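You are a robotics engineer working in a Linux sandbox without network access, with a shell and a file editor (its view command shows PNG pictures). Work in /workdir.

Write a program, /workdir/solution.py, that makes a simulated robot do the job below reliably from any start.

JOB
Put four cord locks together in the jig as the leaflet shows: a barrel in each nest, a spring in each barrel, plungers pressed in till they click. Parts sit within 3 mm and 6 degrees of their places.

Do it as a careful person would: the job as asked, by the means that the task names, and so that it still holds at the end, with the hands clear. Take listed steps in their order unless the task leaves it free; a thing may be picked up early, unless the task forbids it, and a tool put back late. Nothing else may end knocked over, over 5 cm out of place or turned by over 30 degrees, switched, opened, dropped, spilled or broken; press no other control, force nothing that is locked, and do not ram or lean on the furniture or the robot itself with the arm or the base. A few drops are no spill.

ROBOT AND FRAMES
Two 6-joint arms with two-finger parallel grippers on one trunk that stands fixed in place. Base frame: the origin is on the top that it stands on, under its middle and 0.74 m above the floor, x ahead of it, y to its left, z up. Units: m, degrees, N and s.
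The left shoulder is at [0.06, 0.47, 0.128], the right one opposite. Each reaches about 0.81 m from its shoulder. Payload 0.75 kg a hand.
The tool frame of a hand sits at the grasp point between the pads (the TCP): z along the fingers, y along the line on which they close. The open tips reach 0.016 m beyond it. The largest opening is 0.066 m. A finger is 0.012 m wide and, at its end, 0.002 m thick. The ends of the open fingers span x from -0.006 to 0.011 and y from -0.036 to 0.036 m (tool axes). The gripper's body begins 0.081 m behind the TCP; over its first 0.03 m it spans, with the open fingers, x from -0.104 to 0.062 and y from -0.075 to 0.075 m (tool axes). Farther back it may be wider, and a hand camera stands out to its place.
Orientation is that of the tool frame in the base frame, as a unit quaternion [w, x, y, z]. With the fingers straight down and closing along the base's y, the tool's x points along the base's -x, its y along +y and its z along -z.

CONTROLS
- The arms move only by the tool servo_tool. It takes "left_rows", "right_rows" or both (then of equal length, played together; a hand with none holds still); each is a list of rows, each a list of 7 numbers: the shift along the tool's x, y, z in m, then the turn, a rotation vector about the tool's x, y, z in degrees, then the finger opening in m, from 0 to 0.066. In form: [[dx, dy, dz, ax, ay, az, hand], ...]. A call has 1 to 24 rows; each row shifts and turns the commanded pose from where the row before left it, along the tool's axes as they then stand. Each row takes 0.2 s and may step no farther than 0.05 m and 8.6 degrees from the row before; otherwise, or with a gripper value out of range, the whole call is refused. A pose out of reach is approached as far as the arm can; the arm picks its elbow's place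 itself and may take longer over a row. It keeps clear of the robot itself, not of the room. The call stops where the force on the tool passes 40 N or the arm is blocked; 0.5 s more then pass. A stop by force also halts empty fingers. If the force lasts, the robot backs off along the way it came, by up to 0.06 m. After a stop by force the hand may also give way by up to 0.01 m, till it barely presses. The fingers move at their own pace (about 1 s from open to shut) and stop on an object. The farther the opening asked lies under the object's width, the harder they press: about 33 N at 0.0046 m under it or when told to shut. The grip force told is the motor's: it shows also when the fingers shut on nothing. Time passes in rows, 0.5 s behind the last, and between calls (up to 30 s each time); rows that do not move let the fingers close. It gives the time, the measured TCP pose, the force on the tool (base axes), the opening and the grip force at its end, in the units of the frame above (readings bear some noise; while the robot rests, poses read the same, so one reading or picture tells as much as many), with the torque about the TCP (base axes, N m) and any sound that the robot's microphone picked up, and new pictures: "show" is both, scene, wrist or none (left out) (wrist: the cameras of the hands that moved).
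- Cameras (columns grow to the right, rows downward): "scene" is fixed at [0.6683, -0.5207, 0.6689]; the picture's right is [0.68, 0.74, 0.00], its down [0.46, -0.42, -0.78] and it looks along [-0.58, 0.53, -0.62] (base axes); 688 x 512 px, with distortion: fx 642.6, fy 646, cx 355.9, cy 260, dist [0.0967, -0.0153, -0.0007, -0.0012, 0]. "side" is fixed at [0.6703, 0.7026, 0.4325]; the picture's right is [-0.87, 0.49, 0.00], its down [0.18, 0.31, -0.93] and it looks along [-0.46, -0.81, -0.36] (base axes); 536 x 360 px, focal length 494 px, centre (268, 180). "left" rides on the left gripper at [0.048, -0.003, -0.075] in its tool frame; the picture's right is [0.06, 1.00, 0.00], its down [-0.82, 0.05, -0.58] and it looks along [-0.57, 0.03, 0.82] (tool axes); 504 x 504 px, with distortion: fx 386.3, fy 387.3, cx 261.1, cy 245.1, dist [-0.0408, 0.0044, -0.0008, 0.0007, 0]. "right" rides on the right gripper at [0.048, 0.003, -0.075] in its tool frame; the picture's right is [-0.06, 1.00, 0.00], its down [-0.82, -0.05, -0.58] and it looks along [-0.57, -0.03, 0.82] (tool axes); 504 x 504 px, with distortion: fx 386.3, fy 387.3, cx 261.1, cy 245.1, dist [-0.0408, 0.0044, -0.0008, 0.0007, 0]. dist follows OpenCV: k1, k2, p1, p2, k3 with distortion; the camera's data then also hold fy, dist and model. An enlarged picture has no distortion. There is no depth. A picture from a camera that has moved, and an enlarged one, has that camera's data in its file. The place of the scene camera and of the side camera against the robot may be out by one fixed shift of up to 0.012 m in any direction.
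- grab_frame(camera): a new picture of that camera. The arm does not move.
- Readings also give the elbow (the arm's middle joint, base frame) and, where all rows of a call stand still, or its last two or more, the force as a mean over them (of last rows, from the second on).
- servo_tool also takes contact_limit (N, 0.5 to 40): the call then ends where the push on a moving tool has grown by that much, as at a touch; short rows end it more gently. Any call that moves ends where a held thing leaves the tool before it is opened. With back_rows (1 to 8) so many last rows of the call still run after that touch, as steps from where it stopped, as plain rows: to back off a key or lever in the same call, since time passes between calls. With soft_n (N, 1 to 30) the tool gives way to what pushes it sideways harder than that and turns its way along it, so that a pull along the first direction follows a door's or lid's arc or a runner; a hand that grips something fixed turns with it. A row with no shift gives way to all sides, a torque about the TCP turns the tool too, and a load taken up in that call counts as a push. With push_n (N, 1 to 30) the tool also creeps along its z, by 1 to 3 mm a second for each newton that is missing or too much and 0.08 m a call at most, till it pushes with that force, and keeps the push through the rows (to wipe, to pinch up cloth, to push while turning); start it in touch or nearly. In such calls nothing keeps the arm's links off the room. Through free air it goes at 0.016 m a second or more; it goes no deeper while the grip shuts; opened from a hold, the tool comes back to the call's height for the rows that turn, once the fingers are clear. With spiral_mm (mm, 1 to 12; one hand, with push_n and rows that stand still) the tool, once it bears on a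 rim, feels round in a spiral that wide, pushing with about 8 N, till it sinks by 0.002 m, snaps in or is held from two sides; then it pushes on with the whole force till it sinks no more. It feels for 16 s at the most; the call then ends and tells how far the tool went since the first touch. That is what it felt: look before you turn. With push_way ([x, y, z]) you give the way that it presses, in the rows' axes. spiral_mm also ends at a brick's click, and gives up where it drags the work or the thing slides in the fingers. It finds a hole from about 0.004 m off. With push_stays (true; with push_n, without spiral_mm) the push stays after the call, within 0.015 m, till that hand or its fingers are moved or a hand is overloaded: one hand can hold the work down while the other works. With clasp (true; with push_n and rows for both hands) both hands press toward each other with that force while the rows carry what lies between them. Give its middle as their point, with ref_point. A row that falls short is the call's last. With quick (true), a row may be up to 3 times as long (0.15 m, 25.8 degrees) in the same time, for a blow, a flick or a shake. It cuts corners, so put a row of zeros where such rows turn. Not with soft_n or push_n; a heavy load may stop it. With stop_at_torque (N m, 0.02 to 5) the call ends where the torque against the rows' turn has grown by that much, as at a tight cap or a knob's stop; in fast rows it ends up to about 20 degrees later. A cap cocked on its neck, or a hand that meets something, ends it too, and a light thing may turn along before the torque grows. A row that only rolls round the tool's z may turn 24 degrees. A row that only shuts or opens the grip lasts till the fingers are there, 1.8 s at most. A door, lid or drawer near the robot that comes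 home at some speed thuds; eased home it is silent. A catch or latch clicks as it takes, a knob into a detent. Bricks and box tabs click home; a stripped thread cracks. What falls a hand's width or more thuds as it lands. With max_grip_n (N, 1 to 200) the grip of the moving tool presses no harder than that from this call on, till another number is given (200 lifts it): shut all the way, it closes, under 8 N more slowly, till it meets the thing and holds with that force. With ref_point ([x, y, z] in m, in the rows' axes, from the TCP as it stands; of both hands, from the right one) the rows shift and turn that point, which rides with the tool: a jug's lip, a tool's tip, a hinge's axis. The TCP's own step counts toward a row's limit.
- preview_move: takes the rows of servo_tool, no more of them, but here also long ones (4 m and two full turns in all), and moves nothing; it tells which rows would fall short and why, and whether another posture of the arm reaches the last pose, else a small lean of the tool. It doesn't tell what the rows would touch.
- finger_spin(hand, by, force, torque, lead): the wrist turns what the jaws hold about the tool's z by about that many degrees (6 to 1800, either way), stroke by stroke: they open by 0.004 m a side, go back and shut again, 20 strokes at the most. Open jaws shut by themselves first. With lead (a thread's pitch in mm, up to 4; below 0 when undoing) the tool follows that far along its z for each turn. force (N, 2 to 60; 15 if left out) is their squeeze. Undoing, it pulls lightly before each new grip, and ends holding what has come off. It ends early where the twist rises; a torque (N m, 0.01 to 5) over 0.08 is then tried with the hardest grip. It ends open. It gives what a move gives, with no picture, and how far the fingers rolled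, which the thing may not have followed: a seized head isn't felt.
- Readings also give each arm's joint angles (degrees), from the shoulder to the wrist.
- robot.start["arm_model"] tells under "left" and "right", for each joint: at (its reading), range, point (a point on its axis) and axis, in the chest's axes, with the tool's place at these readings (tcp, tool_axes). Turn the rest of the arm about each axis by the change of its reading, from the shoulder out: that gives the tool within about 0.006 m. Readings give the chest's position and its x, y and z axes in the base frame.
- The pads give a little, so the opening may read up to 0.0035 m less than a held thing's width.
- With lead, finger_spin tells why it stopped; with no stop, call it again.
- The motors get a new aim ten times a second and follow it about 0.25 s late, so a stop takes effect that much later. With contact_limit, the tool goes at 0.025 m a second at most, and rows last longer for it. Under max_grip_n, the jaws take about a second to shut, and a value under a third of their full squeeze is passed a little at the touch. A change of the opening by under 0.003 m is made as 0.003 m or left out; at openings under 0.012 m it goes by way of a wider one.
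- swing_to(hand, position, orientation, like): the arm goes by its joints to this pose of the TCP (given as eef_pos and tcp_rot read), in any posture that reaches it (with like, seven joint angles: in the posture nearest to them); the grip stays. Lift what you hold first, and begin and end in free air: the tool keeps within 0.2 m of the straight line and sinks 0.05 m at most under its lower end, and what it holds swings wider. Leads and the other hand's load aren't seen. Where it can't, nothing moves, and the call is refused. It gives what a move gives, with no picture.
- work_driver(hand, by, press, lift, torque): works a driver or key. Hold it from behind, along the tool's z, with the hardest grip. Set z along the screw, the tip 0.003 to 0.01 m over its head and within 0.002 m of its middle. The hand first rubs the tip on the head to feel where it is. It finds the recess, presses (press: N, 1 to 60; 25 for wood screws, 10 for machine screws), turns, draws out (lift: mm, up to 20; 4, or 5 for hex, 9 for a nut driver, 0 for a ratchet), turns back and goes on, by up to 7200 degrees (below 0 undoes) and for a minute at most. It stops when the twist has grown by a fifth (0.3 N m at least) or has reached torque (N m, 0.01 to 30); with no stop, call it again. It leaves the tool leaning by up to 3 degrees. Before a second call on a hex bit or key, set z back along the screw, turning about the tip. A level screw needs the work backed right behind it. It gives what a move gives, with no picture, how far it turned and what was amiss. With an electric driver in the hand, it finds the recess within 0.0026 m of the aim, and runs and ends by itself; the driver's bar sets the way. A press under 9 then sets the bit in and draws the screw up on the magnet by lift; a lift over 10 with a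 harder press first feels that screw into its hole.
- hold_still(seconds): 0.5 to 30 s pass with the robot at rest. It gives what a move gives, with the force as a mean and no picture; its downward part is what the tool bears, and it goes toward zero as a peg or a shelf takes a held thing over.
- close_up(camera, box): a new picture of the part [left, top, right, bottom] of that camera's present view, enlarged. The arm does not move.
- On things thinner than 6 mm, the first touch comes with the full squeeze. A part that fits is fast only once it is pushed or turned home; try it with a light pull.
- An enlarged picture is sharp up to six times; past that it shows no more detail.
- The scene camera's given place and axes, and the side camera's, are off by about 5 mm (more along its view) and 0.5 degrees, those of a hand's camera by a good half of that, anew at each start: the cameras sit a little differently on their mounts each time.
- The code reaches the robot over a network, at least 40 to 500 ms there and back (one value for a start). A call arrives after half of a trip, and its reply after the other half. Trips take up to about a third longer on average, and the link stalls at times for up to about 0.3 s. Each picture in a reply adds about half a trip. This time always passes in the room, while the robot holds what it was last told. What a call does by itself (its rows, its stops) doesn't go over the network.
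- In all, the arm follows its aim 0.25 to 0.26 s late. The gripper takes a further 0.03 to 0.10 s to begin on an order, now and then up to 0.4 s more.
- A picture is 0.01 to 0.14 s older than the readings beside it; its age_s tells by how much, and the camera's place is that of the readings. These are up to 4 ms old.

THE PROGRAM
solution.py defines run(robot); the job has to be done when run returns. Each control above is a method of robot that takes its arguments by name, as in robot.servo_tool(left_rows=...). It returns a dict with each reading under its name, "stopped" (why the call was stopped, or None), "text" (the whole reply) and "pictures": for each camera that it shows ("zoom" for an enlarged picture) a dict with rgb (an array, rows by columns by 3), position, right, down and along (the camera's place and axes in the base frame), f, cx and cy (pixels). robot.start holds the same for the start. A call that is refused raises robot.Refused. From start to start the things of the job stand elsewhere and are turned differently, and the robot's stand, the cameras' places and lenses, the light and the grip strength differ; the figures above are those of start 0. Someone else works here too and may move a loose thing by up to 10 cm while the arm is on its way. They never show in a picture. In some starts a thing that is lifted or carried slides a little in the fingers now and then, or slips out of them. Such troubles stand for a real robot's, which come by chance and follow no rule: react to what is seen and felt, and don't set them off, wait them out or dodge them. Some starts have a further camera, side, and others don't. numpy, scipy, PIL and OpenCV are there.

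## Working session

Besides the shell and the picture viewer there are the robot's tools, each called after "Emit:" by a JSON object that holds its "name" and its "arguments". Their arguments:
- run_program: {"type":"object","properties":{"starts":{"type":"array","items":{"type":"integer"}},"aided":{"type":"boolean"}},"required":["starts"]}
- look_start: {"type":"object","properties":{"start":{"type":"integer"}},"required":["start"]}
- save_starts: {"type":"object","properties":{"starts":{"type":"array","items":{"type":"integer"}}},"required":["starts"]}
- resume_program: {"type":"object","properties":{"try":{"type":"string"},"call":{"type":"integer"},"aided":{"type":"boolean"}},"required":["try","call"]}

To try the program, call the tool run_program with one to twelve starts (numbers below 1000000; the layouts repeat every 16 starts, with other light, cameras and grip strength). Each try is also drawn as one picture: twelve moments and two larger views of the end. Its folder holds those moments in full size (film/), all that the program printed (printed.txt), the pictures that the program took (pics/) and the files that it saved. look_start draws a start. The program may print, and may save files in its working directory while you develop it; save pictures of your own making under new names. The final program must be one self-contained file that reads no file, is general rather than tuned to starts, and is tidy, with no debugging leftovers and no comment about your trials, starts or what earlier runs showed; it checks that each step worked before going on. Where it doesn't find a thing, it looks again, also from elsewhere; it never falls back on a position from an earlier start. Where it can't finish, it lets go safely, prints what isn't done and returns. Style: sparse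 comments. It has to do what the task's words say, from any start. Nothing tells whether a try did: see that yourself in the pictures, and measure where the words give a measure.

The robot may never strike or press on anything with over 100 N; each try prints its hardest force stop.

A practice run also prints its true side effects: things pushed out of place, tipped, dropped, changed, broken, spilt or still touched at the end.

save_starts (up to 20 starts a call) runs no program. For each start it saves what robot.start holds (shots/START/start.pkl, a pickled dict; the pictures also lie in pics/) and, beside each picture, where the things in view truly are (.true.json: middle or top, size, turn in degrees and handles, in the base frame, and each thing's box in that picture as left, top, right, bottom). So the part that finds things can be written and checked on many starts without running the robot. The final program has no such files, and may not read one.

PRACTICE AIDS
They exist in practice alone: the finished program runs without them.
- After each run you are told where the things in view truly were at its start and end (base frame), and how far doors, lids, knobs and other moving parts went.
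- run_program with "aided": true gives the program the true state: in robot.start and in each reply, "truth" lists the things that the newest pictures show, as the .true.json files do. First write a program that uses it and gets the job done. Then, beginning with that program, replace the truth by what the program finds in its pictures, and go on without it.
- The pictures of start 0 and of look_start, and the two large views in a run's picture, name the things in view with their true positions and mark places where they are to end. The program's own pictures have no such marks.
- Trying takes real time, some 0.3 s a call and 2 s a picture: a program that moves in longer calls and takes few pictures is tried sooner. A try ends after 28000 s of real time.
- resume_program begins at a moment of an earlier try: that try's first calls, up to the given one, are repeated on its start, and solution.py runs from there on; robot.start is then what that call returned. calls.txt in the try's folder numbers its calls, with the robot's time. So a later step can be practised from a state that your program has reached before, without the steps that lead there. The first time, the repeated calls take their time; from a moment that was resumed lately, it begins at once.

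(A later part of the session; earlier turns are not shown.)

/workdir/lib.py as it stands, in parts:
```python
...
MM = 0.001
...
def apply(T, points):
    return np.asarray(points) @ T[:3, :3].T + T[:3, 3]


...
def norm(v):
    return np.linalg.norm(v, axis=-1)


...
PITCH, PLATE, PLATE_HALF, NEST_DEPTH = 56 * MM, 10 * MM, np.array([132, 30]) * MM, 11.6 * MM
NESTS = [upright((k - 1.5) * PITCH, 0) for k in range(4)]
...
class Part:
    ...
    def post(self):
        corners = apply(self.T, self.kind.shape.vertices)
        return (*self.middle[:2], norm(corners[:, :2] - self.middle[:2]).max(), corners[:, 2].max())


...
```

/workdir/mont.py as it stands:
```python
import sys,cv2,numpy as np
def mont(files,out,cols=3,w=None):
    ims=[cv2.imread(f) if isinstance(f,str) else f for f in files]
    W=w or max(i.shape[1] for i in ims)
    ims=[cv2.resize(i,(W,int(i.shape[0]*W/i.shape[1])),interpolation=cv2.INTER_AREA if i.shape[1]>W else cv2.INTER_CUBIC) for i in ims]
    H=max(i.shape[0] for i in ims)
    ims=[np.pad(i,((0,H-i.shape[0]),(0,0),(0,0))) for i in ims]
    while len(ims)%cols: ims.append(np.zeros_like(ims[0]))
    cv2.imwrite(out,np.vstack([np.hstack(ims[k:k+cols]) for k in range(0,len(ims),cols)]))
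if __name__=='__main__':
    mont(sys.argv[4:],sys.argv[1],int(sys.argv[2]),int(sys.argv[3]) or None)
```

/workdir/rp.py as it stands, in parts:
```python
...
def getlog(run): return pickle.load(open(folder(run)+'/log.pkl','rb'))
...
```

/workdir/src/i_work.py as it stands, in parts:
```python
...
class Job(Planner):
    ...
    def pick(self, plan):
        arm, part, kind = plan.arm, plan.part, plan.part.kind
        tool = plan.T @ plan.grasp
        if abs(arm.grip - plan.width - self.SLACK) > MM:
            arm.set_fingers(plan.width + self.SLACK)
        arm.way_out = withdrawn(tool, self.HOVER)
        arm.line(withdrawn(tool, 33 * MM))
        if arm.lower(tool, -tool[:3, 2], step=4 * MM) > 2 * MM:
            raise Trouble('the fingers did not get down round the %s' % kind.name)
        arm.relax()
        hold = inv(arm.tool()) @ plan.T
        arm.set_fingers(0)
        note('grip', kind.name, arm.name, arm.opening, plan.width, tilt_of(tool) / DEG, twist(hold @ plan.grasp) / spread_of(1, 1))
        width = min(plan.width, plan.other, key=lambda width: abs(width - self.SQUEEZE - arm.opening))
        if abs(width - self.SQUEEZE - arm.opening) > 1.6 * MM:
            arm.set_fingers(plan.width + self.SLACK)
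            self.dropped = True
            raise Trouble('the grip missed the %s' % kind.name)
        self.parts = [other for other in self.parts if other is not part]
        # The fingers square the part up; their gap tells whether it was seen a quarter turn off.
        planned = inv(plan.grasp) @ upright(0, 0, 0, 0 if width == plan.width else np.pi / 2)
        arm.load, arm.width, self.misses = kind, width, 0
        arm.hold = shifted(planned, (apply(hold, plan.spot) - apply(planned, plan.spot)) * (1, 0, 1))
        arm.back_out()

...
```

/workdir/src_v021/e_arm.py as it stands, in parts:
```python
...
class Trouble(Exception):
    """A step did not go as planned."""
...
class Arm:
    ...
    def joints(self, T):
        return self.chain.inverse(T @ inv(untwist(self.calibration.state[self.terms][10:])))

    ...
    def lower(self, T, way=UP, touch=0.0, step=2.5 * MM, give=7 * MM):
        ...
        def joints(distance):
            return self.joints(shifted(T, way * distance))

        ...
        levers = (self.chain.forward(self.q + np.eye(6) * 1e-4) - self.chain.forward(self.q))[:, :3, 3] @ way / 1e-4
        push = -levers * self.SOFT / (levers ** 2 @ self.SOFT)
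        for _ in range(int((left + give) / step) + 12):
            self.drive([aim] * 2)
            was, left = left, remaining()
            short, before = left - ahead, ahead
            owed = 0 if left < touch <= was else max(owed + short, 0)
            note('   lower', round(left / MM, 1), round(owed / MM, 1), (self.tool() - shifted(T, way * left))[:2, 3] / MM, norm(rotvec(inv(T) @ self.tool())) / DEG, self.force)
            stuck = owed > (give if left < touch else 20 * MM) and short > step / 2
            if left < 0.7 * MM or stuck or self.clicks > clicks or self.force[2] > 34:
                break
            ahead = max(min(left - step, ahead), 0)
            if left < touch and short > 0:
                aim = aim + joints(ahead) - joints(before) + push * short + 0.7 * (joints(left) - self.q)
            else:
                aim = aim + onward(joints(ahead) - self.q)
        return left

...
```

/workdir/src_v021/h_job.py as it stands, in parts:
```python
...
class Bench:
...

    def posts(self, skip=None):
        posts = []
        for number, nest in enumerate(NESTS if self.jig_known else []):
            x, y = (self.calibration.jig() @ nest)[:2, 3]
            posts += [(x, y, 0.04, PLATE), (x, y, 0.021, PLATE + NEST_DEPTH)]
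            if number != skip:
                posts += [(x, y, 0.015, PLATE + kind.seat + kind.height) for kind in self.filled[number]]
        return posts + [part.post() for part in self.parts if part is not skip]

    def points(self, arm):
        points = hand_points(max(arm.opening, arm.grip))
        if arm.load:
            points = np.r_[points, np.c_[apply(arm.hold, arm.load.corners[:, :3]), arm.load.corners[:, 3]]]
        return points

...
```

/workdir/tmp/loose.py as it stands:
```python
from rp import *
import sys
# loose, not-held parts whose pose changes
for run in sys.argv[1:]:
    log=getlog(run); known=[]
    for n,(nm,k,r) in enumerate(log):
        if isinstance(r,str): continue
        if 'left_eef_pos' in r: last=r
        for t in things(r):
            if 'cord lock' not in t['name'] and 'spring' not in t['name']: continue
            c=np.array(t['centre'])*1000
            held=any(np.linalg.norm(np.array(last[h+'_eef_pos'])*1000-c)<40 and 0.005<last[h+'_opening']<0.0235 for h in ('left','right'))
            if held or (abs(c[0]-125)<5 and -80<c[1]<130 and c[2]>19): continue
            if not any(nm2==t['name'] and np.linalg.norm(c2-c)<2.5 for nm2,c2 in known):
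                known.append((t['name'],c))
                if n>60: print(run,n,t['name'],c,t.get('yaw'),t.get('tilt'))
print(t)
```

Emit:
{"name": "run_program", "arguments": {"starts": [9,3,1,15,12,6,11,2], "aided": true}}

```text
start 9: the program ran to its end; ended at 2273 s after 1426 calls; force stops 23, the hardest at 50 N; side effects: none; picture: runs/022_start9/film.png
truly, at the start (base frame, m): cord lock barrel middle [0.124, 0.342, 0.016], turned -75.0 degrees; steel spring middle [0.097, 0.279, 0.008], turned -114.0 degrees; cord lock barrel middle [-0.023, 0.133, 0.016], turned -82.0 degrees; steel spring middle [0.261, 0.195, 0.008], turned -126.0 degrees; cord lock barrel middle [-0.001, 0.204, 0.016], turned -69.0 degrees; steel spring middle [0.263, 0.303, 0.008], turned -53.0 degrees; cord lock barrel middle [0.028, 0.114, 0.016], turned -50.0 degrees; steel spring middle [0.207, 0.105, 0.008], turned -77.0 degrees; cord lock plunger middle [0.193, -0.171, 0.014], turned -69.0 degrees; cord lock plunger middle [0.078, -0.235, 0.014], turned -114.0 degrees; cord lock plunger middle [0.022, -0.116, 0.014], turned -104.0 degrees; cord lock plunger middle [0.154, -0.266, 0.014], turned -63.0 degrees; shock cord reel middle [0.5, -0.43, 0.043], turned 30.0 degrees; shock cord reel middle [0.52, -0.31, 0.043], turned 154.0 degrees; leaflet middle [0.454, 0.037, 0.133], turned -96.0 degrees
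truly, at the end (base frame, m): cord lock barrel middle [0.124, 0.124, 0.026], turned -90.0 degrees; cord lock barrel middle [0.124, 0.068, 0.026], turned -90.0 degrees; steel spring middle [0.124, 0.124, 0.021], turned 174.0 degrees; cord lock barrel middle [0.124, -0.044, 0.026], turned 90.0 degrees; cord lock barrel middle [0.124, 0.012, 0.026], turned -90.0 degrees; cord lock plunger middle [0.124, 0.124, 0.043], turned 89.0 degrees; cord lock plunger middle [0.124, 0.068, 0.043], turned 89.0 degrees; cord lock plunger middle [0.072, -0.084, 0.008], turned -146.0 degrees; cord lock plunger middle [0.124, 0.012, 0.043], turned 90.0 degrees; shock cord reel middle [0.5, -0.43, 0.043], turned 30.0 degrees; shock cord reel middle [0.52, -0.31, 0.043], turned 154.0 degrees
Stopped: no plunger could be put into nest 1
Not done: the plunger in nest 1

start 3: the program ran to its end; ended at 1361 s after 917 calls; force stops 0; side effects: none; picture: runs/022_start3/film.png
truly, at the start (base frame, m): cord lock barrel middle [0.265, -0.283, 0.016], turned 96.0 degrees; steel spring middle [0.059, -0.191, 0.008], turned 62.0 degrees; cord lock barrel middle [0.27, -0.114, 0.016], turned 80.0 degrees; steel spring middle [0.044, -0.102, 0.008], turned 115.0 degrees; cord lock barrel middle [0.235, -0.21, 0.016], turned 64.0 degrees; steel spring middle [-0.034, -0.255, 0.008], turned 66.0 degrees; cord lock barrel middle [0.159, -0.159, 0.016], turned 97.0 degrees; steel spring middle [-0.019, -0.14, 0.008], turned 70.0 degrees; cord lock plunger middle [0.21, 0.202, 0.014], turned 120.0 degrees; cord lock plunger middle [0.191, 0.314, 0.014], turned 121.0 degrees; cord lock plunger middle [0.043, 0.221, 0.014], turned 85.0 degrees; cord lock plunger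 middle [0.027, 0.289, 0.014], turned 79.0 degrees
truly, at the end (base frame, m): cord lock barrel middle [0.126, -0.074, 0.026], turned 90.0 degrees; steel spring middle [0.127, 0.039, 0.021], turned 163.0 degrees; cord lock barrel middle [0.126, 0.094, 0.026], turned 90.0 degrees; steel spring middle [0.127, -0.074, 0.021], turned 140.0 degrees; cord lock barrel middle [0.126, -0.018, 0.026], turned -90.0 degrees; steel spring middle [0.126, -0.018, 0.021], turned -15.0 degrees; cord lock barrel middle [0.126, 0.038, 0.026], turned 90.0 degrees; cord lock plunger middle [0.126, 0.094, 0.043], turned -89.0 degrees; cord lock plunger middle [0.126, -0.018, 0.043], turned 90.0 degrees; cord lock plunger middle [0.126, -0.074, 0.043], turned 89.0 degrees; cord lock plunger middle [0.126, 0.038, 0.043], turned -90.0 degrees
All four cord locks are put together.

start 1: the program ran to its end; ended at 1166 s after 775 calls; force stops 0; side effects: none; picture: runs/022_start1/film.png
truly, at the start (base frame, m): cord lock barrel middle [-0.001, 0.338, 0.016], turned -119.0 degrees; cord lock barrel middle [-0.018, 0.244, 0.016], turned -91.0 degrees; steel spring middle [0.253, 0.102, 0.008], turned -75.0 degrees; cord lock barrel middle [0.031, 0.188, 0.016], turned -95.0 degrees; steel spring middle [0.208, 0.333, 0.008], turned -79.0 degrees; cord lock barrel middle [0.086, 0.277, 0.016], turned -112.0 degrees; steel spring middle [0.264, 0.177, 0.008], turned -97.0 degrees; cord lock plunger middle [-0.002, -0.17, 0.014], turned -114.0 degrees; cord lock plunger middle [0.178, -0.098, 0.014], turned -92.0 degrees; cord lock plunger middle [0.276, -0.145, 0.014], turned -88.0 degrees; cord lock plunger middle [0.041, -0.09, 0.014], turned -58.0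 degrees; shock cord reel middle [0.5, -0.43, 0.043], turned 30.0 degrees; shock cord reel middle [0.52, -0.31, 0.043], turned 154.0 degrees; leaflet middle [0.447, 0.153, 0.133], turned -79.0 degrees
truly, at the end (base frame, m): cord lock barrel middle [0.124, 0.124, 0.026], turned -90.0 degrees; cord lock barrel middle [0.124, 0.012, 0.026], turned 90.0 degrees; cord lock barrel middle [0.124, -0.044, 0.026], turned -90.0 degrees; cord lock barrel middle [0.124, 0.068, 0.026], turned -90.0 degrees; cord lock plunger middle [0.124, 0.068, 0.043], turned -91.0 degrees; cord lock plunger middle [0.124, 0.124, 0.043], turned -90.0 degrees; cord lock plunger middle [0.124, -0.044, 0.043], turned -89.0 degrees; cord lock plunger middle [0.124, 0.012, 0.043], turned -91.0 degrees; shock cord reel middle [0.5, -0.43, 0.043], turned 30.0 degrees; shock cord reel middle [0.52, -0.31, 0.043], turned 154.0 degrees; leaflet middle [0.447, 0.153, 0.133], turned -79.0 degrees
All four cord locks are put together.

start 15: the program ran to its end; ended at 1177 s after 748 calls; force stops 0; side effects: none; picture: runs/022_start15/film.png
truly, at the start (base frame, m): cord lock barrel middle [0.284, -0.261, 0.016], turned 104.0 degrees; steel spring middle [0.137, -0.277, 0.008], turned 125.0 degrees; cord lock barrel middle [0.207, -0.089, 0.016], turned 60.0 degrees; steel spring middle [0.097, -0.229, 0.008], turned 98.0 degrees; cord lock barrel middle [0.284, -0.184, 0.016], turned 47.0 degrees; steel spring middle [0.005, -0.285, 0.008], turned 60.0 degrees; cord lock barrel middle [0.257, -0.087, 0.016], turned 61.0 degrees; steel spring middle [-0.02, -0.206, 0.008], turned 92.0 degrees; cord lock plunger middle [0.046, 0.094, 0.014], turned 115.0 degrees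; cord lock plunger middle [0.2, 0.293, 0.014], turned 121.0 degrees; cord lock plunger middle [0.191, 0.198, 0.014], turned 71.0 degrees; cord lock plunger middle [0.146, 0.19, 0.014], turned 100.0 degrees
truly, at the end (base frame, m): cord lock barrel middle [0.126, -0.074, 0.026], turned 90.0 degrees; cord lock barrel middle [0.126, 0.094, 0.026], turned 90.0 degrees; cord lock barrel middle [0.126, 0.038, 0.026], turned -90.0 degrees; cord lock barrel middle [0.126, -0.018, 0.026], turned 90.0 degrees; cord lock plunger middle [0.126, 0.094, 0.043], turned 91.0 degrees; cord lock plunger middle [0.126, 0.038, 0.043], turned 89.0 degrees; cord lock plunger middle [0.126, -0.074, 0.043], turned 90.0 degrees; cord lock plunger middle [0.126, -0.018, 0.043], turned -89.0 degrees
All four cord locks are put together.

start 12: the program ran to its end; ended at 1430 s after 1033 calls; force stops 0; side effects: none; picture: runs/022_start12/film.png
truly, at the start (base frame, m): cord lock barrel middle [-0.009, 0.332, 0.016], turned -104.0 degrees; steel spring middle [0.124, 0.221, 0.008], turned -96.0 degrees; cord lock barrel middle [-0.039, 0.239, 0.016], turned -55.0 degrees; steel spring middle [0.176, 0.229, 0.008], turned -113.0 degrees; cord lock barrel middle [0.105, 0.343, 0.016], turned -78.0 degrees; steel spring middle [0.142, 0.329, 0.008], turned -93.0 degrees; cord lock barrel middle [0.193, 0.168, 0.016], turned -71.0 degrees; steel spring middle [0.142, 0.253, 0.008], turned -96.0 degrees; cord lock plunger middle [-0.019, -0.162, 0.014], turned -63.0 degrees; cord lock plunger middle [0.213, -0.206, 0.014], turned -122.0 degrees; cord lock plunger middle [0.25, -0.125, 0.014], turned -100.0 degrees; cord lock plunger middle [0.038,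 -0.225, 0.014], turned -86.0 degrees; shock cord reel middle [0.5, -0.43, 0.043], turned 30.0 degrees; shock cord reel middle [0.52, -0.31, 0.043], turned 154.0 degrees; leaflet middle [0.378, 0.134, 0.133], turned -86.0 degrees
truly, at the end (base frame, m): cord lock barrel middle [0.124, 0.124, 0.026], turned -90.0 degrees; cord lock barrel middle [0.124, 0.068, 0.026], turned 90.0 degrees; steel spring middle [0.124, 0.125, 0.021], turned 87.0 degrees; cord lock barrel middle [0.124, 0.012, 0.026], turned 90.0 degrees; steel spring middle [0.125, 0.069, 0.021], turned 98.0 degrees; cord lock barrel middle [0.124, -0.044, 0.026], turned -90.0 degrees; cord lock plunger middle [0.124, 0.068, 0.043], turned -91.0 degrees; cord lock plunger middle [0.124, 0.012, 0.043], turned -89.0 degrees; cord lock plunger middle [0.124, 0.124, 0.043], turned -91.0 degrees; cord lock plunger middle [0.124, -0.044, 0.043], turned -90.0 degrees; shock cord reel middle [0.5, -0.43, 0.043], turned 30.0 degrees; shock cord reel middle [0.52, -0.31, 0.043], turned 154.0 degrees; leaflet middle [0.378, 0.134, 0.133], turned -86.0 degrees
All four cord locks are put together.

start 6: the program ran to its end; ended at 1897 s after 1093 calls; force stops 0; side effects: none; picture: runs/022_start6/film.png
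truly, at the start (base frame, m): cord lock barrel middle [0.259, -0.132, 0.016], turned 118.0 degrees; steel spring middle [0.1, -0.271, 0.008], turned 127.0 degrees; cord lock barrel middle [0.307, -0.151, 0.016], turned 134.0 degrees; steel spring middle [0.205, -0.062, 0.008], turned 82.0 degrees; cord lock barrel middle [0.245, -0.226, 0.016], turned 96.0 degrees; steel spring middle [-0.032, -0.167, 0.008], turned 106.0 degrees; cord lock barrel middle [0.134, -0.201, 0.016], turned 93.0 degrees; steel spring middle [0.066, -0.239, 0.008], turned 55.0 degrees; cord lock plunger middle [0.248, 0.205, 0.014], turned 117.0 degrees; cord lock plunger middle [0.036, 0.233, 0.014], turned 82.0 degrees; cord lock plunger middle [0.162, 0.203, 0.014], turned 68.0 degrees; cord lock plunger middle [0.169, 0.295, 0.014], turned 123.0 degrees
truly, at the end (base frame, m): cord lock barrel middle [0.126, 0.094, 0.026], turned -90.0 degrees; cord lock barrel middle [0.126, -0.018, 0.026], turned -90.0 degrees; steel spring middle [0.126, 0.094, 0.021], turned 169.0 degrees; cord lock barrel middle [0.126, -0.074, 0.026], turned -90.0 degrees; steel spring middle [0.126, -0.074, 0.021], turned 75.0 degrees; cord lock barrel middle [0.126, 0.038, 0.026], turned 90.0 degrees; cord lock plunger middle [0.126, -0.074, 0.043], turned 90.0 degrees; cord lock plunger middle [0.047, 0.356, 0.01], turned 173.0 degrees; cord lock plunger middle [0.126, -0.018, 0.043], turned -89.0 degrees; cord lock plunger middle [0.126, 0.038, 0.043], turned 90.0 degrees
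Stopped: no plunger could be put into nest 4
Not done: the plunger in nest 4

start 11: the program ran to its end; ended at 1696 s after 986 calls; force stops 0; side effects: none; picture: runs/022_start11/film.png
truly, at the start (base frame, m): cord lock barrel middle [0.268, -0.228, 0.016], turned 61.0 degrees; steel spring middle [0.065, -0.149, 0.008], turned 65.0 degrees; cord lock barrel middle [0.21, -0.094, 0.016], turned 120.0 degrees; steel spring middle [0.07, -0.191, 0.008], turned 64.0 degrees; cord lock barrel middle [0.147, -0.271, 0.016], turned 87.0 degrees; steel spring middle [-0.01, -0.144, 0.008], turned 66.0 degrees; cord lock barrel middle [0.045, -0.099, 0.016], turned 97.0 degrees; steel spring middle [-0.026, -0.071, 0.008], turned 107.0 degrees; cord lock plunger middle [0.061, 0.232, 0.014], turned 70.0 degrees; cord lock plunger middle [0.227, 0.159, 0.014], turned 117.0 degrees; cord lock plunger middle [-0.004, 0.131, 0.014], turned 71.0 degrees; cord lock plunger middle [0.226, 0.264, 0.014], turned 100.0 degrees
truly, at the end (base frame, m): cord lock barrel middle [0.126, 0.038, 0.026], turned -90.0 degrees; cord lock barrel middle [0.126, 0.094, 0.026], turned 90.0 degrees; cord lock barrel middle [0.126, -0.074, 0.026], turned -90.0 degrees; steel spring middle [0.127, 0.095, 0.021], turned -45.0 degrees; cord lock barrel middle [0.126, -0.018, 0.026], turned 90.0 degrees; cord lock plunger middle [0.126, 0.038, 0.043], turned -91.0 degrees; cord lock plunger middle [0.126, -0.074, 0.043], turned 89.0 degrees; cord lock plunger middle [0.074, -0.008, 0.01], turned 143.0 degrees; cord lock plunger middle [0.126, -0.018, 0.043], turned -89.0 degrees
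Stopped: no plunger could be put into nest 4
Not done: the plunger in nest 4

start 2: the program ran to its end; ended at 1151 s after 738 calls; force stops 0; side effects: none; picture: runs/022_start2/film.png
truly, at the start (base frame, m): cord lock barrel middle [-0.006, 0.318, 0.016], turned -109.0 degrees; steel spring middle [0.101, 0.315, 0.008], turned -78.0 degrees; cord lock barrel middle [-0.028, 0.149, 0.016], turned -60.0 degrees; steel spring middle [0.053, 0.137, 0.008], turned -58.0 degrees; cord lock barrel middle [0.043, 0.29, 0.016], turned -78.0 degrees; steel spring middle [0.195, 0.199, 0.008], turned -68.0 degrees; cord lock barrel middle [0.057, 0.23, 0.016], turned -106.0 degrees; steel spring middle [0.207, 0.294, 0.008], turned -87.0 degrees; cord lock plunger middle [-0.043, -0.066, 0.014], turned -126.0 degrees; cord lock plunger middle [0.05, -0.129, 0.014], turned -91.0 degrees; cord lock plunger middle [0.237, -0.164, 0.014], turned -71.0 degrees; cord lock plunger middle [0.163, -0.184, 0.014], turned -82.0 degrees; shock cord reel middle [0.5, -0.43, 0.043], turned 30.0 degrees; shock cord reel middle [0.52, -0.31, 0.043], turned 154.0 degrees; leaflet middle [0.389, 0.012, 0.133], turned -86.0 degrees
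truly, at the end (base frame, m): cord lock barrel middle [0.124, 0.124, 0.026], turned -90.0 degrees; cord lock barrel middle [0.124, -0.044, 0.026], turned -90.0 degrees; cord lock barrel middle [0.124, 0.068, 0.026], turned -90.0 degrees; steel spring middle [0.168, 0.071, 0.006], turned -5.0 degrees; cord lock barrel middle [0.124, 0.012, 0.026], turned -90.0 degrees; cord lock plunger middle [-0.043, -0.066, 0.014], turned -126.0 degrees; cord lock plunger middle [0.05, -0.129, 0.014], turned -91.0 degrees; cord lock plunger middle [0.237, -0.164, 0.014], turned -71.0 degrees; cord lock plunger middle [0.163, -0.184, 0.014], turned -82.0 degrees; shock cord reel middle [0.5, -0.43, 0.043], turned 30.0 degrees; shock cord reel middle [0.52, -0.31, 0.043], turned 154.0 degrees
Stopped: no spring could be put into nest 4
Not done: the spring in nest 4, the plunger in nest 1, the plunger in nest 2, the plunger in nest 3, the plunger in nest 4
```

```bash
cd /workdir; grep -v "   lower\|   ring\|   seated" runs/022_start9/notes.txt | cut -c1-150 | sed -n '/INJECTED DROP plunger/,$p' | head -40; cat tmp/fs.py; ./py tmp/fs.py 022_start9 | cut -c1-250 | head -12
```

```text
INJECTED DROP plunger [ 29.95 -99.43  89.88]
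TROUBLE injected
lost plunger
fill plunger 2 [5.18 3.87]
grip plunger right 0.0166 0.018 9.2991 [ 0.68 -0.21  0.14  0.17  0.35 -0.06]
   load 0.6393 0.6393 [-0.11 -0.1  -0.49  0.21  0.66  0.04]
insert plunger right 2 22.1081 21.5 10.278 9.7039 59.1067
pressed 1
fill plunger 1 [2.22]
grip plunger right 0.0195 0.021 16.9654 [-0.32 -0.26 -0.46 -0.01  0.1  -0.34]
   load 0.6734 0.6734 [-0.87 -0.07  0.28 -0.11  0.91 -0.18]
insert plunger right 1 21.7025 21.5 9.333 17.691 68.3163
pressed 1
fill plunger 0 []
fill plunger 0 [26.48]
TROUBLE stopped in row 2 (right hand): the force on the tool passed its limit at 42 N (the readings are from after the stop); the commanded pose is no
fill plunger 0 [27.42]
TROUBLE stopped in row 2 (right hand): the force on the tool passed its limit at 48 N (the readings are from after the stop); the commanded pose is no
fill plunger 0 [28.13]
TROUBLE stopped in row 2 (right hand): the force on the tool passed its limit at 43 N (the readings are from after the stop); the commanded pose is no
fill plunger 0 [28.48]
TROUBLE stopped in row 2 (right hand): the force on the tool passed its limit at 40 N (the readings are from after the stop); the commanded pose is no
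fill plunger 0 [28.78]
TROUBLE stopped in row 2 (right hand): the force on the tool passed its limit at 41 N (the readings are from after the stop); the commanded pose is no
fill plunger 0 [28.9]
TROUBLE stopped in row 2 (right hand): the force on the tool passed its limit at 42 N (the readings are from after the stop); the commanded pose is no
fill plunger 0 [28.99]
TROUBLE stopped in row 2 (right hand): the force on the tool passed its limit at 48 N (the readings are from after the stop); the commanded pose is no
fill plunger 0 [29.19]
TROUBLE stopped in row 2 (right hand): the force on the tool passed its limit at 40 N (the readings are from after the stop); the commanded pose is no
fill plunger 0 [29.29]
TROUBLE stopped in row 2 (right hand): the force on the tool passed its limit at 41 N (the readings are from after the stop); the commanded pose is no
fill plunger 0 [29.35]
TROUBLE stopped in row 2 (right hand): the force on the tool passed its limit at 41 N (the readings are from after the stop); the commanded pose is no
fill plunger 0 [29.46]
TROUBLE stopped in row 2 (right hand): the force on the tool passed its limit at 40 N (the readings are from after the stop); the commanded pose is no
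fill plunger 0 [29.51]
TROUBLE stopped in row 2 (right hand): the force on the tool passed its limit at 40 N (the readings are from after the stop); the commanded pose is no
fill plunger 0 [29.62]
TROUBLE stopped in row 2 (right hand): the force on the tool passed its limit at 40 N (the readings are from after the stop); the commanded pose is no
from rp import *
import sys
log=getlog(sys.argv[1])
for n,(nm,k,r) in enumerate(log):
    t=r if isinstance(r,str) else r.get('text','')
    if 'fall short' in t or 'out of reach' in t or isinstance(r,str) or r.get('stopped'): print(n,nm,t[:420].replace('\n',' '))
787 servo_tool time_s: 1267.4 left_eef_pos: [0.3644, 0.4363, 0.3219] left_tcp_rot: [0.022, 0.008, 1.0, -0.014] left_ft_force: [-0.3, 0.4, 0.0] left_wrist_torque: [0.0, 0.0, -0.01] left_opening: 0.0659 left_gripper_force: 0.2 left_joint angles: [5.4, 
815 servo_tool time_s: 1311.3 left_eef_pos: [0.3644, 0.4363, 0.3219] left_tcp_rot: [0.022, 0.008, 1.0, -0.014] left_ft_force: [-0.4, 0.7, 0.2] left_wrist_torque: [0.0, 0.02, 0.01] left_opening: 0.0659 left_gripper_force: 0.0 left_joint angles: [5.4, 
843 servo_tool time_s: 1354.6 left_eef_pos: [0.3644, 0.4363, 0.3219] left_tcp_rot: [0.022, 0.008, 1.0, -0.014] left_ft_force: [-0.4, -0.2, -0.5] left_wrist_torque: [-0.01, -0.01, 0.0] left_opening: 0.0659 left_gripper_force: 0.0 left_joint angles: [5
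873 servo_tool time_s: 1402.0 left_eef_pos: [0.3644, 0.4363, 0.3219] left_tcp_rot: [0.022, 0.008, 1.0, -0.014] left_ft_force: [0.2, 0.2, 0.3] left_wrist_torque: [-0.03, -0.03, -0.02] left_opening: 0.0659 left_gripper_force: 0.1 left_joint angles: [5.
901 servo_tool time_s: 1444.1 left_eef_pos: [0.3644, 0.4363, 0.3219] left_tcp_rot: [0.022, 0.008, 1.0, -0.014] left_ft_force: [0.2, -0.2, -0.1] left_wrist_torque: [0.03, 0.01, -0.05] left_opening: 0.0659 left_gripper_force: 0.1 left_joint angles: [5.
931 servo_tool time_s: 1491.4 left_eef_pos: [0.3644, 0.4363, 0.3219] left_tcp_rot: [0.022, 0.008, 1.0, -0.014] left_ft_force: [0.3, 0.0, 0.3] left_wrist_torque: [0.0, 0.0, -0.01] left_opening: 0.0659 left_gripper_force: 0.1 left_joint angles: [5.4, -
960 servo_tool time_s: 1536.0 left_eef_pos: [0.3644, 0.4363, 0.3219] left_tcp_rot: [0.022, 0.008, 1.0, -0.014] left_ft_force: [0.4, 0.5, 0.2] left_wrist_torque: [0.04, -0.06, -0.01] left_opening: 0.0659 left_gripper_force: 0.0 left_joint angles: [5.4
989 servo_tool time_s: 1580.4 left_eef_pos: [0.3644, 0.4363, 0.3219] left_tcp_rot: [0.022, 0.008, 1.0, -0.014] left_ft_force: [-0.2, 0.1, 1.1] left_wrist_torque: [-0.04, 0.01, -0.01] left_opening: 0.0659 left_gripper_force: 0.1 left_joint angles: [5.
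1018 servo_tool time_s: 1626.1 left_eef_pos: [0.3644, 0.4363, 0.3219] left_tcp_rot: [0.022, 0.008, 1.0, -0.014] left_ft_force: [-1.7, 0.3, -0.5] left_wrist_torque: [-0.03, 0.05, 0.0] left_opening: 0.0659 left_gripper_force: 0.0 left_joint angles: [5.
1049 servo_tool time_s: 1675.1 left_eef_pos: [0.3644, 0.4363, 0.3219] left_tcp_rot: [0.022, 0.008, 1.0, -0.014] left_ft_force: [-0.2, -0.1, -0.9] left_wrist_torque: [0.03, -0.02, 0.0] left_opening: 0.0659 left_gripper_force: 0.2 left_joint angles: [5
1076 servo_tool time_s: 1717.1 left_eef_pos: [0.3644, 0.4363, 0.3219] left_tcp_rot: [0.022, 0.008, 1.0, -0.014] left_ft_force: [-0.1, -0.1, -0.5] left_wrist_torque: [-0.02, -0.02, 0.01] left_opening: 0.0659 left_gripper_force: 0.1 left_joint angles: 
1107 servo_tool time_s: 1766.3 left_eef_pos: [0.3644, 0.4363, 0.3219] left_tcp_rot: [0.022, 0.008, 1.0, -0.014] left_ft_force: [0.9, -0.1, -0.3] left_wrist_torque: [0.0, 0.01, -0.02] left_opening: 0.0659 left_gripper_force: 0.0 left_joint angles: [5.
```

```bash
cd /workdir && cat > tmp/fs3.py <<'E'
from rp import *
import lib as m
from scipy.spatial.transform import Rotation
run,lo,hi,h=sys.argv[1],int(sys.argv[2]),int(sys.argv[3]),sys.argv[4]
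log=getlog(run)
for n in range(lo,hi):
    nm,k,r=log[n]
    if isinstance(r,str) or h+'_eef_pos' not in r: print(n,nm); continue
    w,x,y,z=r[h+'_tcp_rot']; R=Rotation.from_quat([x,y,z,w]).as_matrix()
    print(n,nm,len(k.get(h+'_rows',[])),np.array(r[h+'_eef_pos'])*1000,'z',R[:,2],'y',R[:,1],'F',r[h+'_ft_force'],'op',r[h+'_opening'],(r.get('stopped') or '')[:40])
E
./py tmp/fs3.py 022_start9 772 792 right; ./py tmp/loose.py 022_start9 | cut -c1-100 | tail -6; ./py - <<'E'
from rp import *
log=getlog('022_start9'); print([n for n in range(765,800) if log[n][0]=='grab_frame'])
E
```

```text
772 servo_tool 2 [ 34.8 -35.9 199.2] z [-0.12  0.32 -0.94] y [0.89 0.45 0.04] F [0.9, 0.6, -0.2] op 0.0286 
773 preview_move
774 servo_tool 13 [  92.4 -111.    65.1] z [-0.21  0.36 -0.91] y [0.81 0.59 0.04] F [-0.1, -0.6, -0.8] op 0.0286 
775 grab_frame
776 preview_move
777 servo_tool 7 [  87.7 -106.9   45.6] z [-0.21  0.36 -0.91] y [0.82 0.58 0.04] F [0.6, -3.8, -3.8] op 0.0286 
778 servo_tool 2 [  85.4 -104.9   41.5] z [-0.22  0.37 -0.9 ] y [0.82 0.58 0.04] F [1.1, 1.0, 4.5] op 0.0286 
779 servo_tool 2 [  84.  -104.3   37.6] z [-0.22  0.37 -0.9 ] y [0.82 0.57 0.04] F [1.3, -0.6, 5.1] op 0.0286 
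780 servo_tool 2 [  83.3 -103.6   33.1] z [-0.21  0.36 -0.91] y [0.82 0.58 0.04] F [0.3, -4.1, 3.5] op 0.0286 
781 servo_tool 2 [  81.5 -103.2   28.8] z [-0.21  0.36 -0.91] y [0.81 0.58 0.04] F [0.4, -9.0, 4.4] op 0.0286 
782 servo_tool 2 [ 80.9 -98.8  26. ] z [-0.21  0.37 -0.91] y [0.82 0.57 0.04] F [-0.8, -10.2, 2.6] op 0.0286 
783 servo_tool 2 [ 80.6 -96.9  24.6] z [-0.21  0.37 -0.91] y [0.82 0.57 0.04] F [0.1, -14.6, 9.3] op 0.0283 
784 servo_tool 2 [ 80.8 -94.3  24.2] z [-0.21  0.38 -0.9 ] y [0.81 0.58 0.05] F [3.0, -14.4, 17.3] op 0.0279 
785 servo_tool 2 [ 80.8 -93.3  23.9] z [-0.21  0.38 -0.9 ] y [0.81 0.58 0.06] F [4.7, -13.6, 25.6] op 0.0275 
786 servo_tool 2 [ 80.8 -93.3  23.9] z [-0.21  0.39 -0.9 ] y [0.81 0.58 0.06] F [6.9, -19.4, 32.0] op 0.0275 
787 servo_tool 2 [ 80.8 -93.5  23.8] z [-0.21  0.38 -0.9 ] y [0.81 0.58 0.06] F [0.6, -1.5, 4.0] op 0.0277 stopped in row 2 (right hand): the force
788 preview_move
789 servo_tool 10 [  92.3 -109.1   68.1] z [-0.21  0.38 -0.9 ] y [0.82 0.57 0.05] F [2.7, 3.2, -0.1] op 0.0286 
790 swing_to 0 [  92.4 -109.1   68. ] z [-0.21  0.38 -0.9 ] y [0.82 0.57 0.05] F [-0.3, -0.1, -3.3] op 0.0286 
791 grab_frame
022_start9 244 steel spring [204.  20.   8.] -74.0 0
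022_start9 356 steel spring [248. 121.   6.] -168.0 90
022_start9 504 steel spring [ 117. -144.    6.] -90.0 90
022_start9 547 steel spring [ 283. -146.    8.] 80.0 0
022_start9 654 cord lock plunger [ 72. -84.   8.] -146.0 83
{'name': 'shock cord reel', 'centre': [0.52, -0.31, 0.043], 'size': [0.104, 0.104, 0.086], 'yaw': 15
[767, 771, 775, 791, 794, 797]
```

```bash
cd /workdir && python3 - <<'E'
import glob,re,numpy as np
P=[];I=[]
for f in glob.glob('runs/01[78]_start*/notes.txt')+glob.glob('runs/02[012]_start*/notes.txt'):
    seq=[]
    for l in open(f):
        if l.startswith('   lower'):
            F=np.array(re.findall(r'\[([^\]]*)\]',l)[-1].split(),float); w=l.split(); seq.append((float(w[1]),float(w[2]),np.linalg.norm(F),F[2]))
        else:
            if l.startswith('grip') and seq: P.append((max(s[2] for s in seq),max(s[1] for s in seq),f))
            if l.startswith('insert') and seq: I.append((max(s[2] for s in seq),max(s[1] for s in seq),l.split()[1],float(l.split()[4])-float(l.split()[5])<3))
            seq=[]
print(len(P),np.percentile([p[0] for p in P],[50,90,99,100]),np.percentile([p[1] for p in P],[50,90,99,100])); print(sorted(P)[-6:])
for k in ('barrel','spring','plunger'):
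  for ok in (1,0):
    x=[i[0] for i in I if i[2]==k and i[3]==ok]
    if x: print(k,ok,len(x),np.percentile(x,[50,90,99,100]))
E
```

```text
679 [ 7.35798886  8.60616056 20.65579462 21.80412805] [ 1.2    2.2    4.876 12.4  ]
[(np.float64(20.996428267684006), 4.5, 'runs/021_start9/notes.txt'), (np.float64(21.293426215618755), 1.7, 'runs/021_start9/notes.txt'), (np.float64(21.47044480209947), 3.0, 'runs/018_start31/notes.txt'), (np.float64(21.49674393949), 1.5, 'runs/017_start16/notes.txt'), (np.float64(21.61411575799482), 4.3, 'runs/021_start31/notes.txt'), (np.float64(21.804128049523097), 1.3, 'runs/020_start31/notes.txt')]
barrel 1 176 [ 9.4153976  16.98424465 22.39154799 27.761304  ]
barrel 0 10 [15.81050169 20.83591975 26.30596799 26.91375113]
spring 1 172 [ 7.28388632 14.0758772  19.60731374 27.67977601]
spring 0 3 [18.49134933 19.11503996 19.25537035 19.27096261]
plunger 1 134 [ 8.11134467 13.72173516 20.01597255 23.33773768]
plunger 0 18 [26.98941065 32.55653376 34.65004421 34.96340944]
```

```bash
cd /workdir && python3 - <<'E'
p='src/h_job.py'; s=open(p).read()
old=s[s.index("    def posts(self, skip=None):"):s.index("    def points(self, arm):")]
new='''    def posts(self, skip=None):
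        """The jig, what is in it and the loose parts as upright cylinders, but for one part or one nest's content."""
        if not self.jig_known:
            return []
        jig = self.calibration.jig()
        posts = [(*apply(jig, (x, 0, 0))[:2], 0.038, PLATE) for x in np.linspace(-1, 1, 6) * (PLATE_HALF[0] - 0.024)]
        for number, nest in enumerate(NESTS):
            x, y = (jig @ nest)[:2, 3]
            posts.append((x, y, 0.021, PLATE + NEST_DEPTH))
            if number != skip:
                posts += [(x, y, 0.015, PLATE + kind.seat + kind.height) for kind in self.filled[number]]
        return posts + [part.post() for part in self.parts if part is not skip]

'''
s=s.replace(old,new); open(p,'w').write(s)
p='src/e_arm.py'; s=open(p).read()
s=s.replace("            stuck = owed > (give if left < touch else 20 * MM) and short > step / 2\n",
"            stuck = short > step / 2 and (owed > give if left < touch else owed > 20 * MM or norm(self.force) > 24)\n")
open(p,'w').write(s)
p='src/i_work.py'; s=open(p).read()
s=s.replace('''step=4 * MM) > 2 * MM:
            raise Trouble(''','''step=4 * MM) > 2 * MM:
            arm.barred.append(arm.joints(tool))
            raise Trouble(''')
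open(p,'w').write(s)
E
./build.sh; ./py tmp/t.py | tail -16
```

```text
1734 lib.py
0 
1 b3l(-1,338) 3.2/6.8 t32
2 b2l(-6,318) 1.8/4.9 t24 | b3l(43,290) 1.8/4.9 t24 | p3r(237,-164) 1.8/3.8 t-24 | p NONE [array([-43., -66.])]
3 p2l(191,314) 0.8/3.4 t16 | p3l(27,289) 1.8/4.9 t24
4 b2l(40,293) 3.2/3.4 t-32 | b3l(87,344) 3.2/6.8 t32
5 b3l(140,339) 3.2/6.8 t32 | p3r(89,-144) 1.8/3.8 t-24
6 p3l(169,295) 0.8/3.4 t16
7 
8 b2l(32,321) 1.8/4.9 t24 | b3l(134,342) 3.2/6.8 t32 | p3r(63,-162) 1.8/3.8 t-24
9 b3l(124,342) 3.2/6.8 t32 | p3r(193,-171) 1.8/3.8 t-24
10 
11 s0r(-26,-71) 1.9/3.5 t24
12 b2l(-9,332) 1.8/4.9 t24 | b3l(105,343) 3.2/6.8 t32 | p3r(250,-125) 1.8/3.8 t-24
13 
14 p3l(143,314) 1.8/4.9 t24
15 
```

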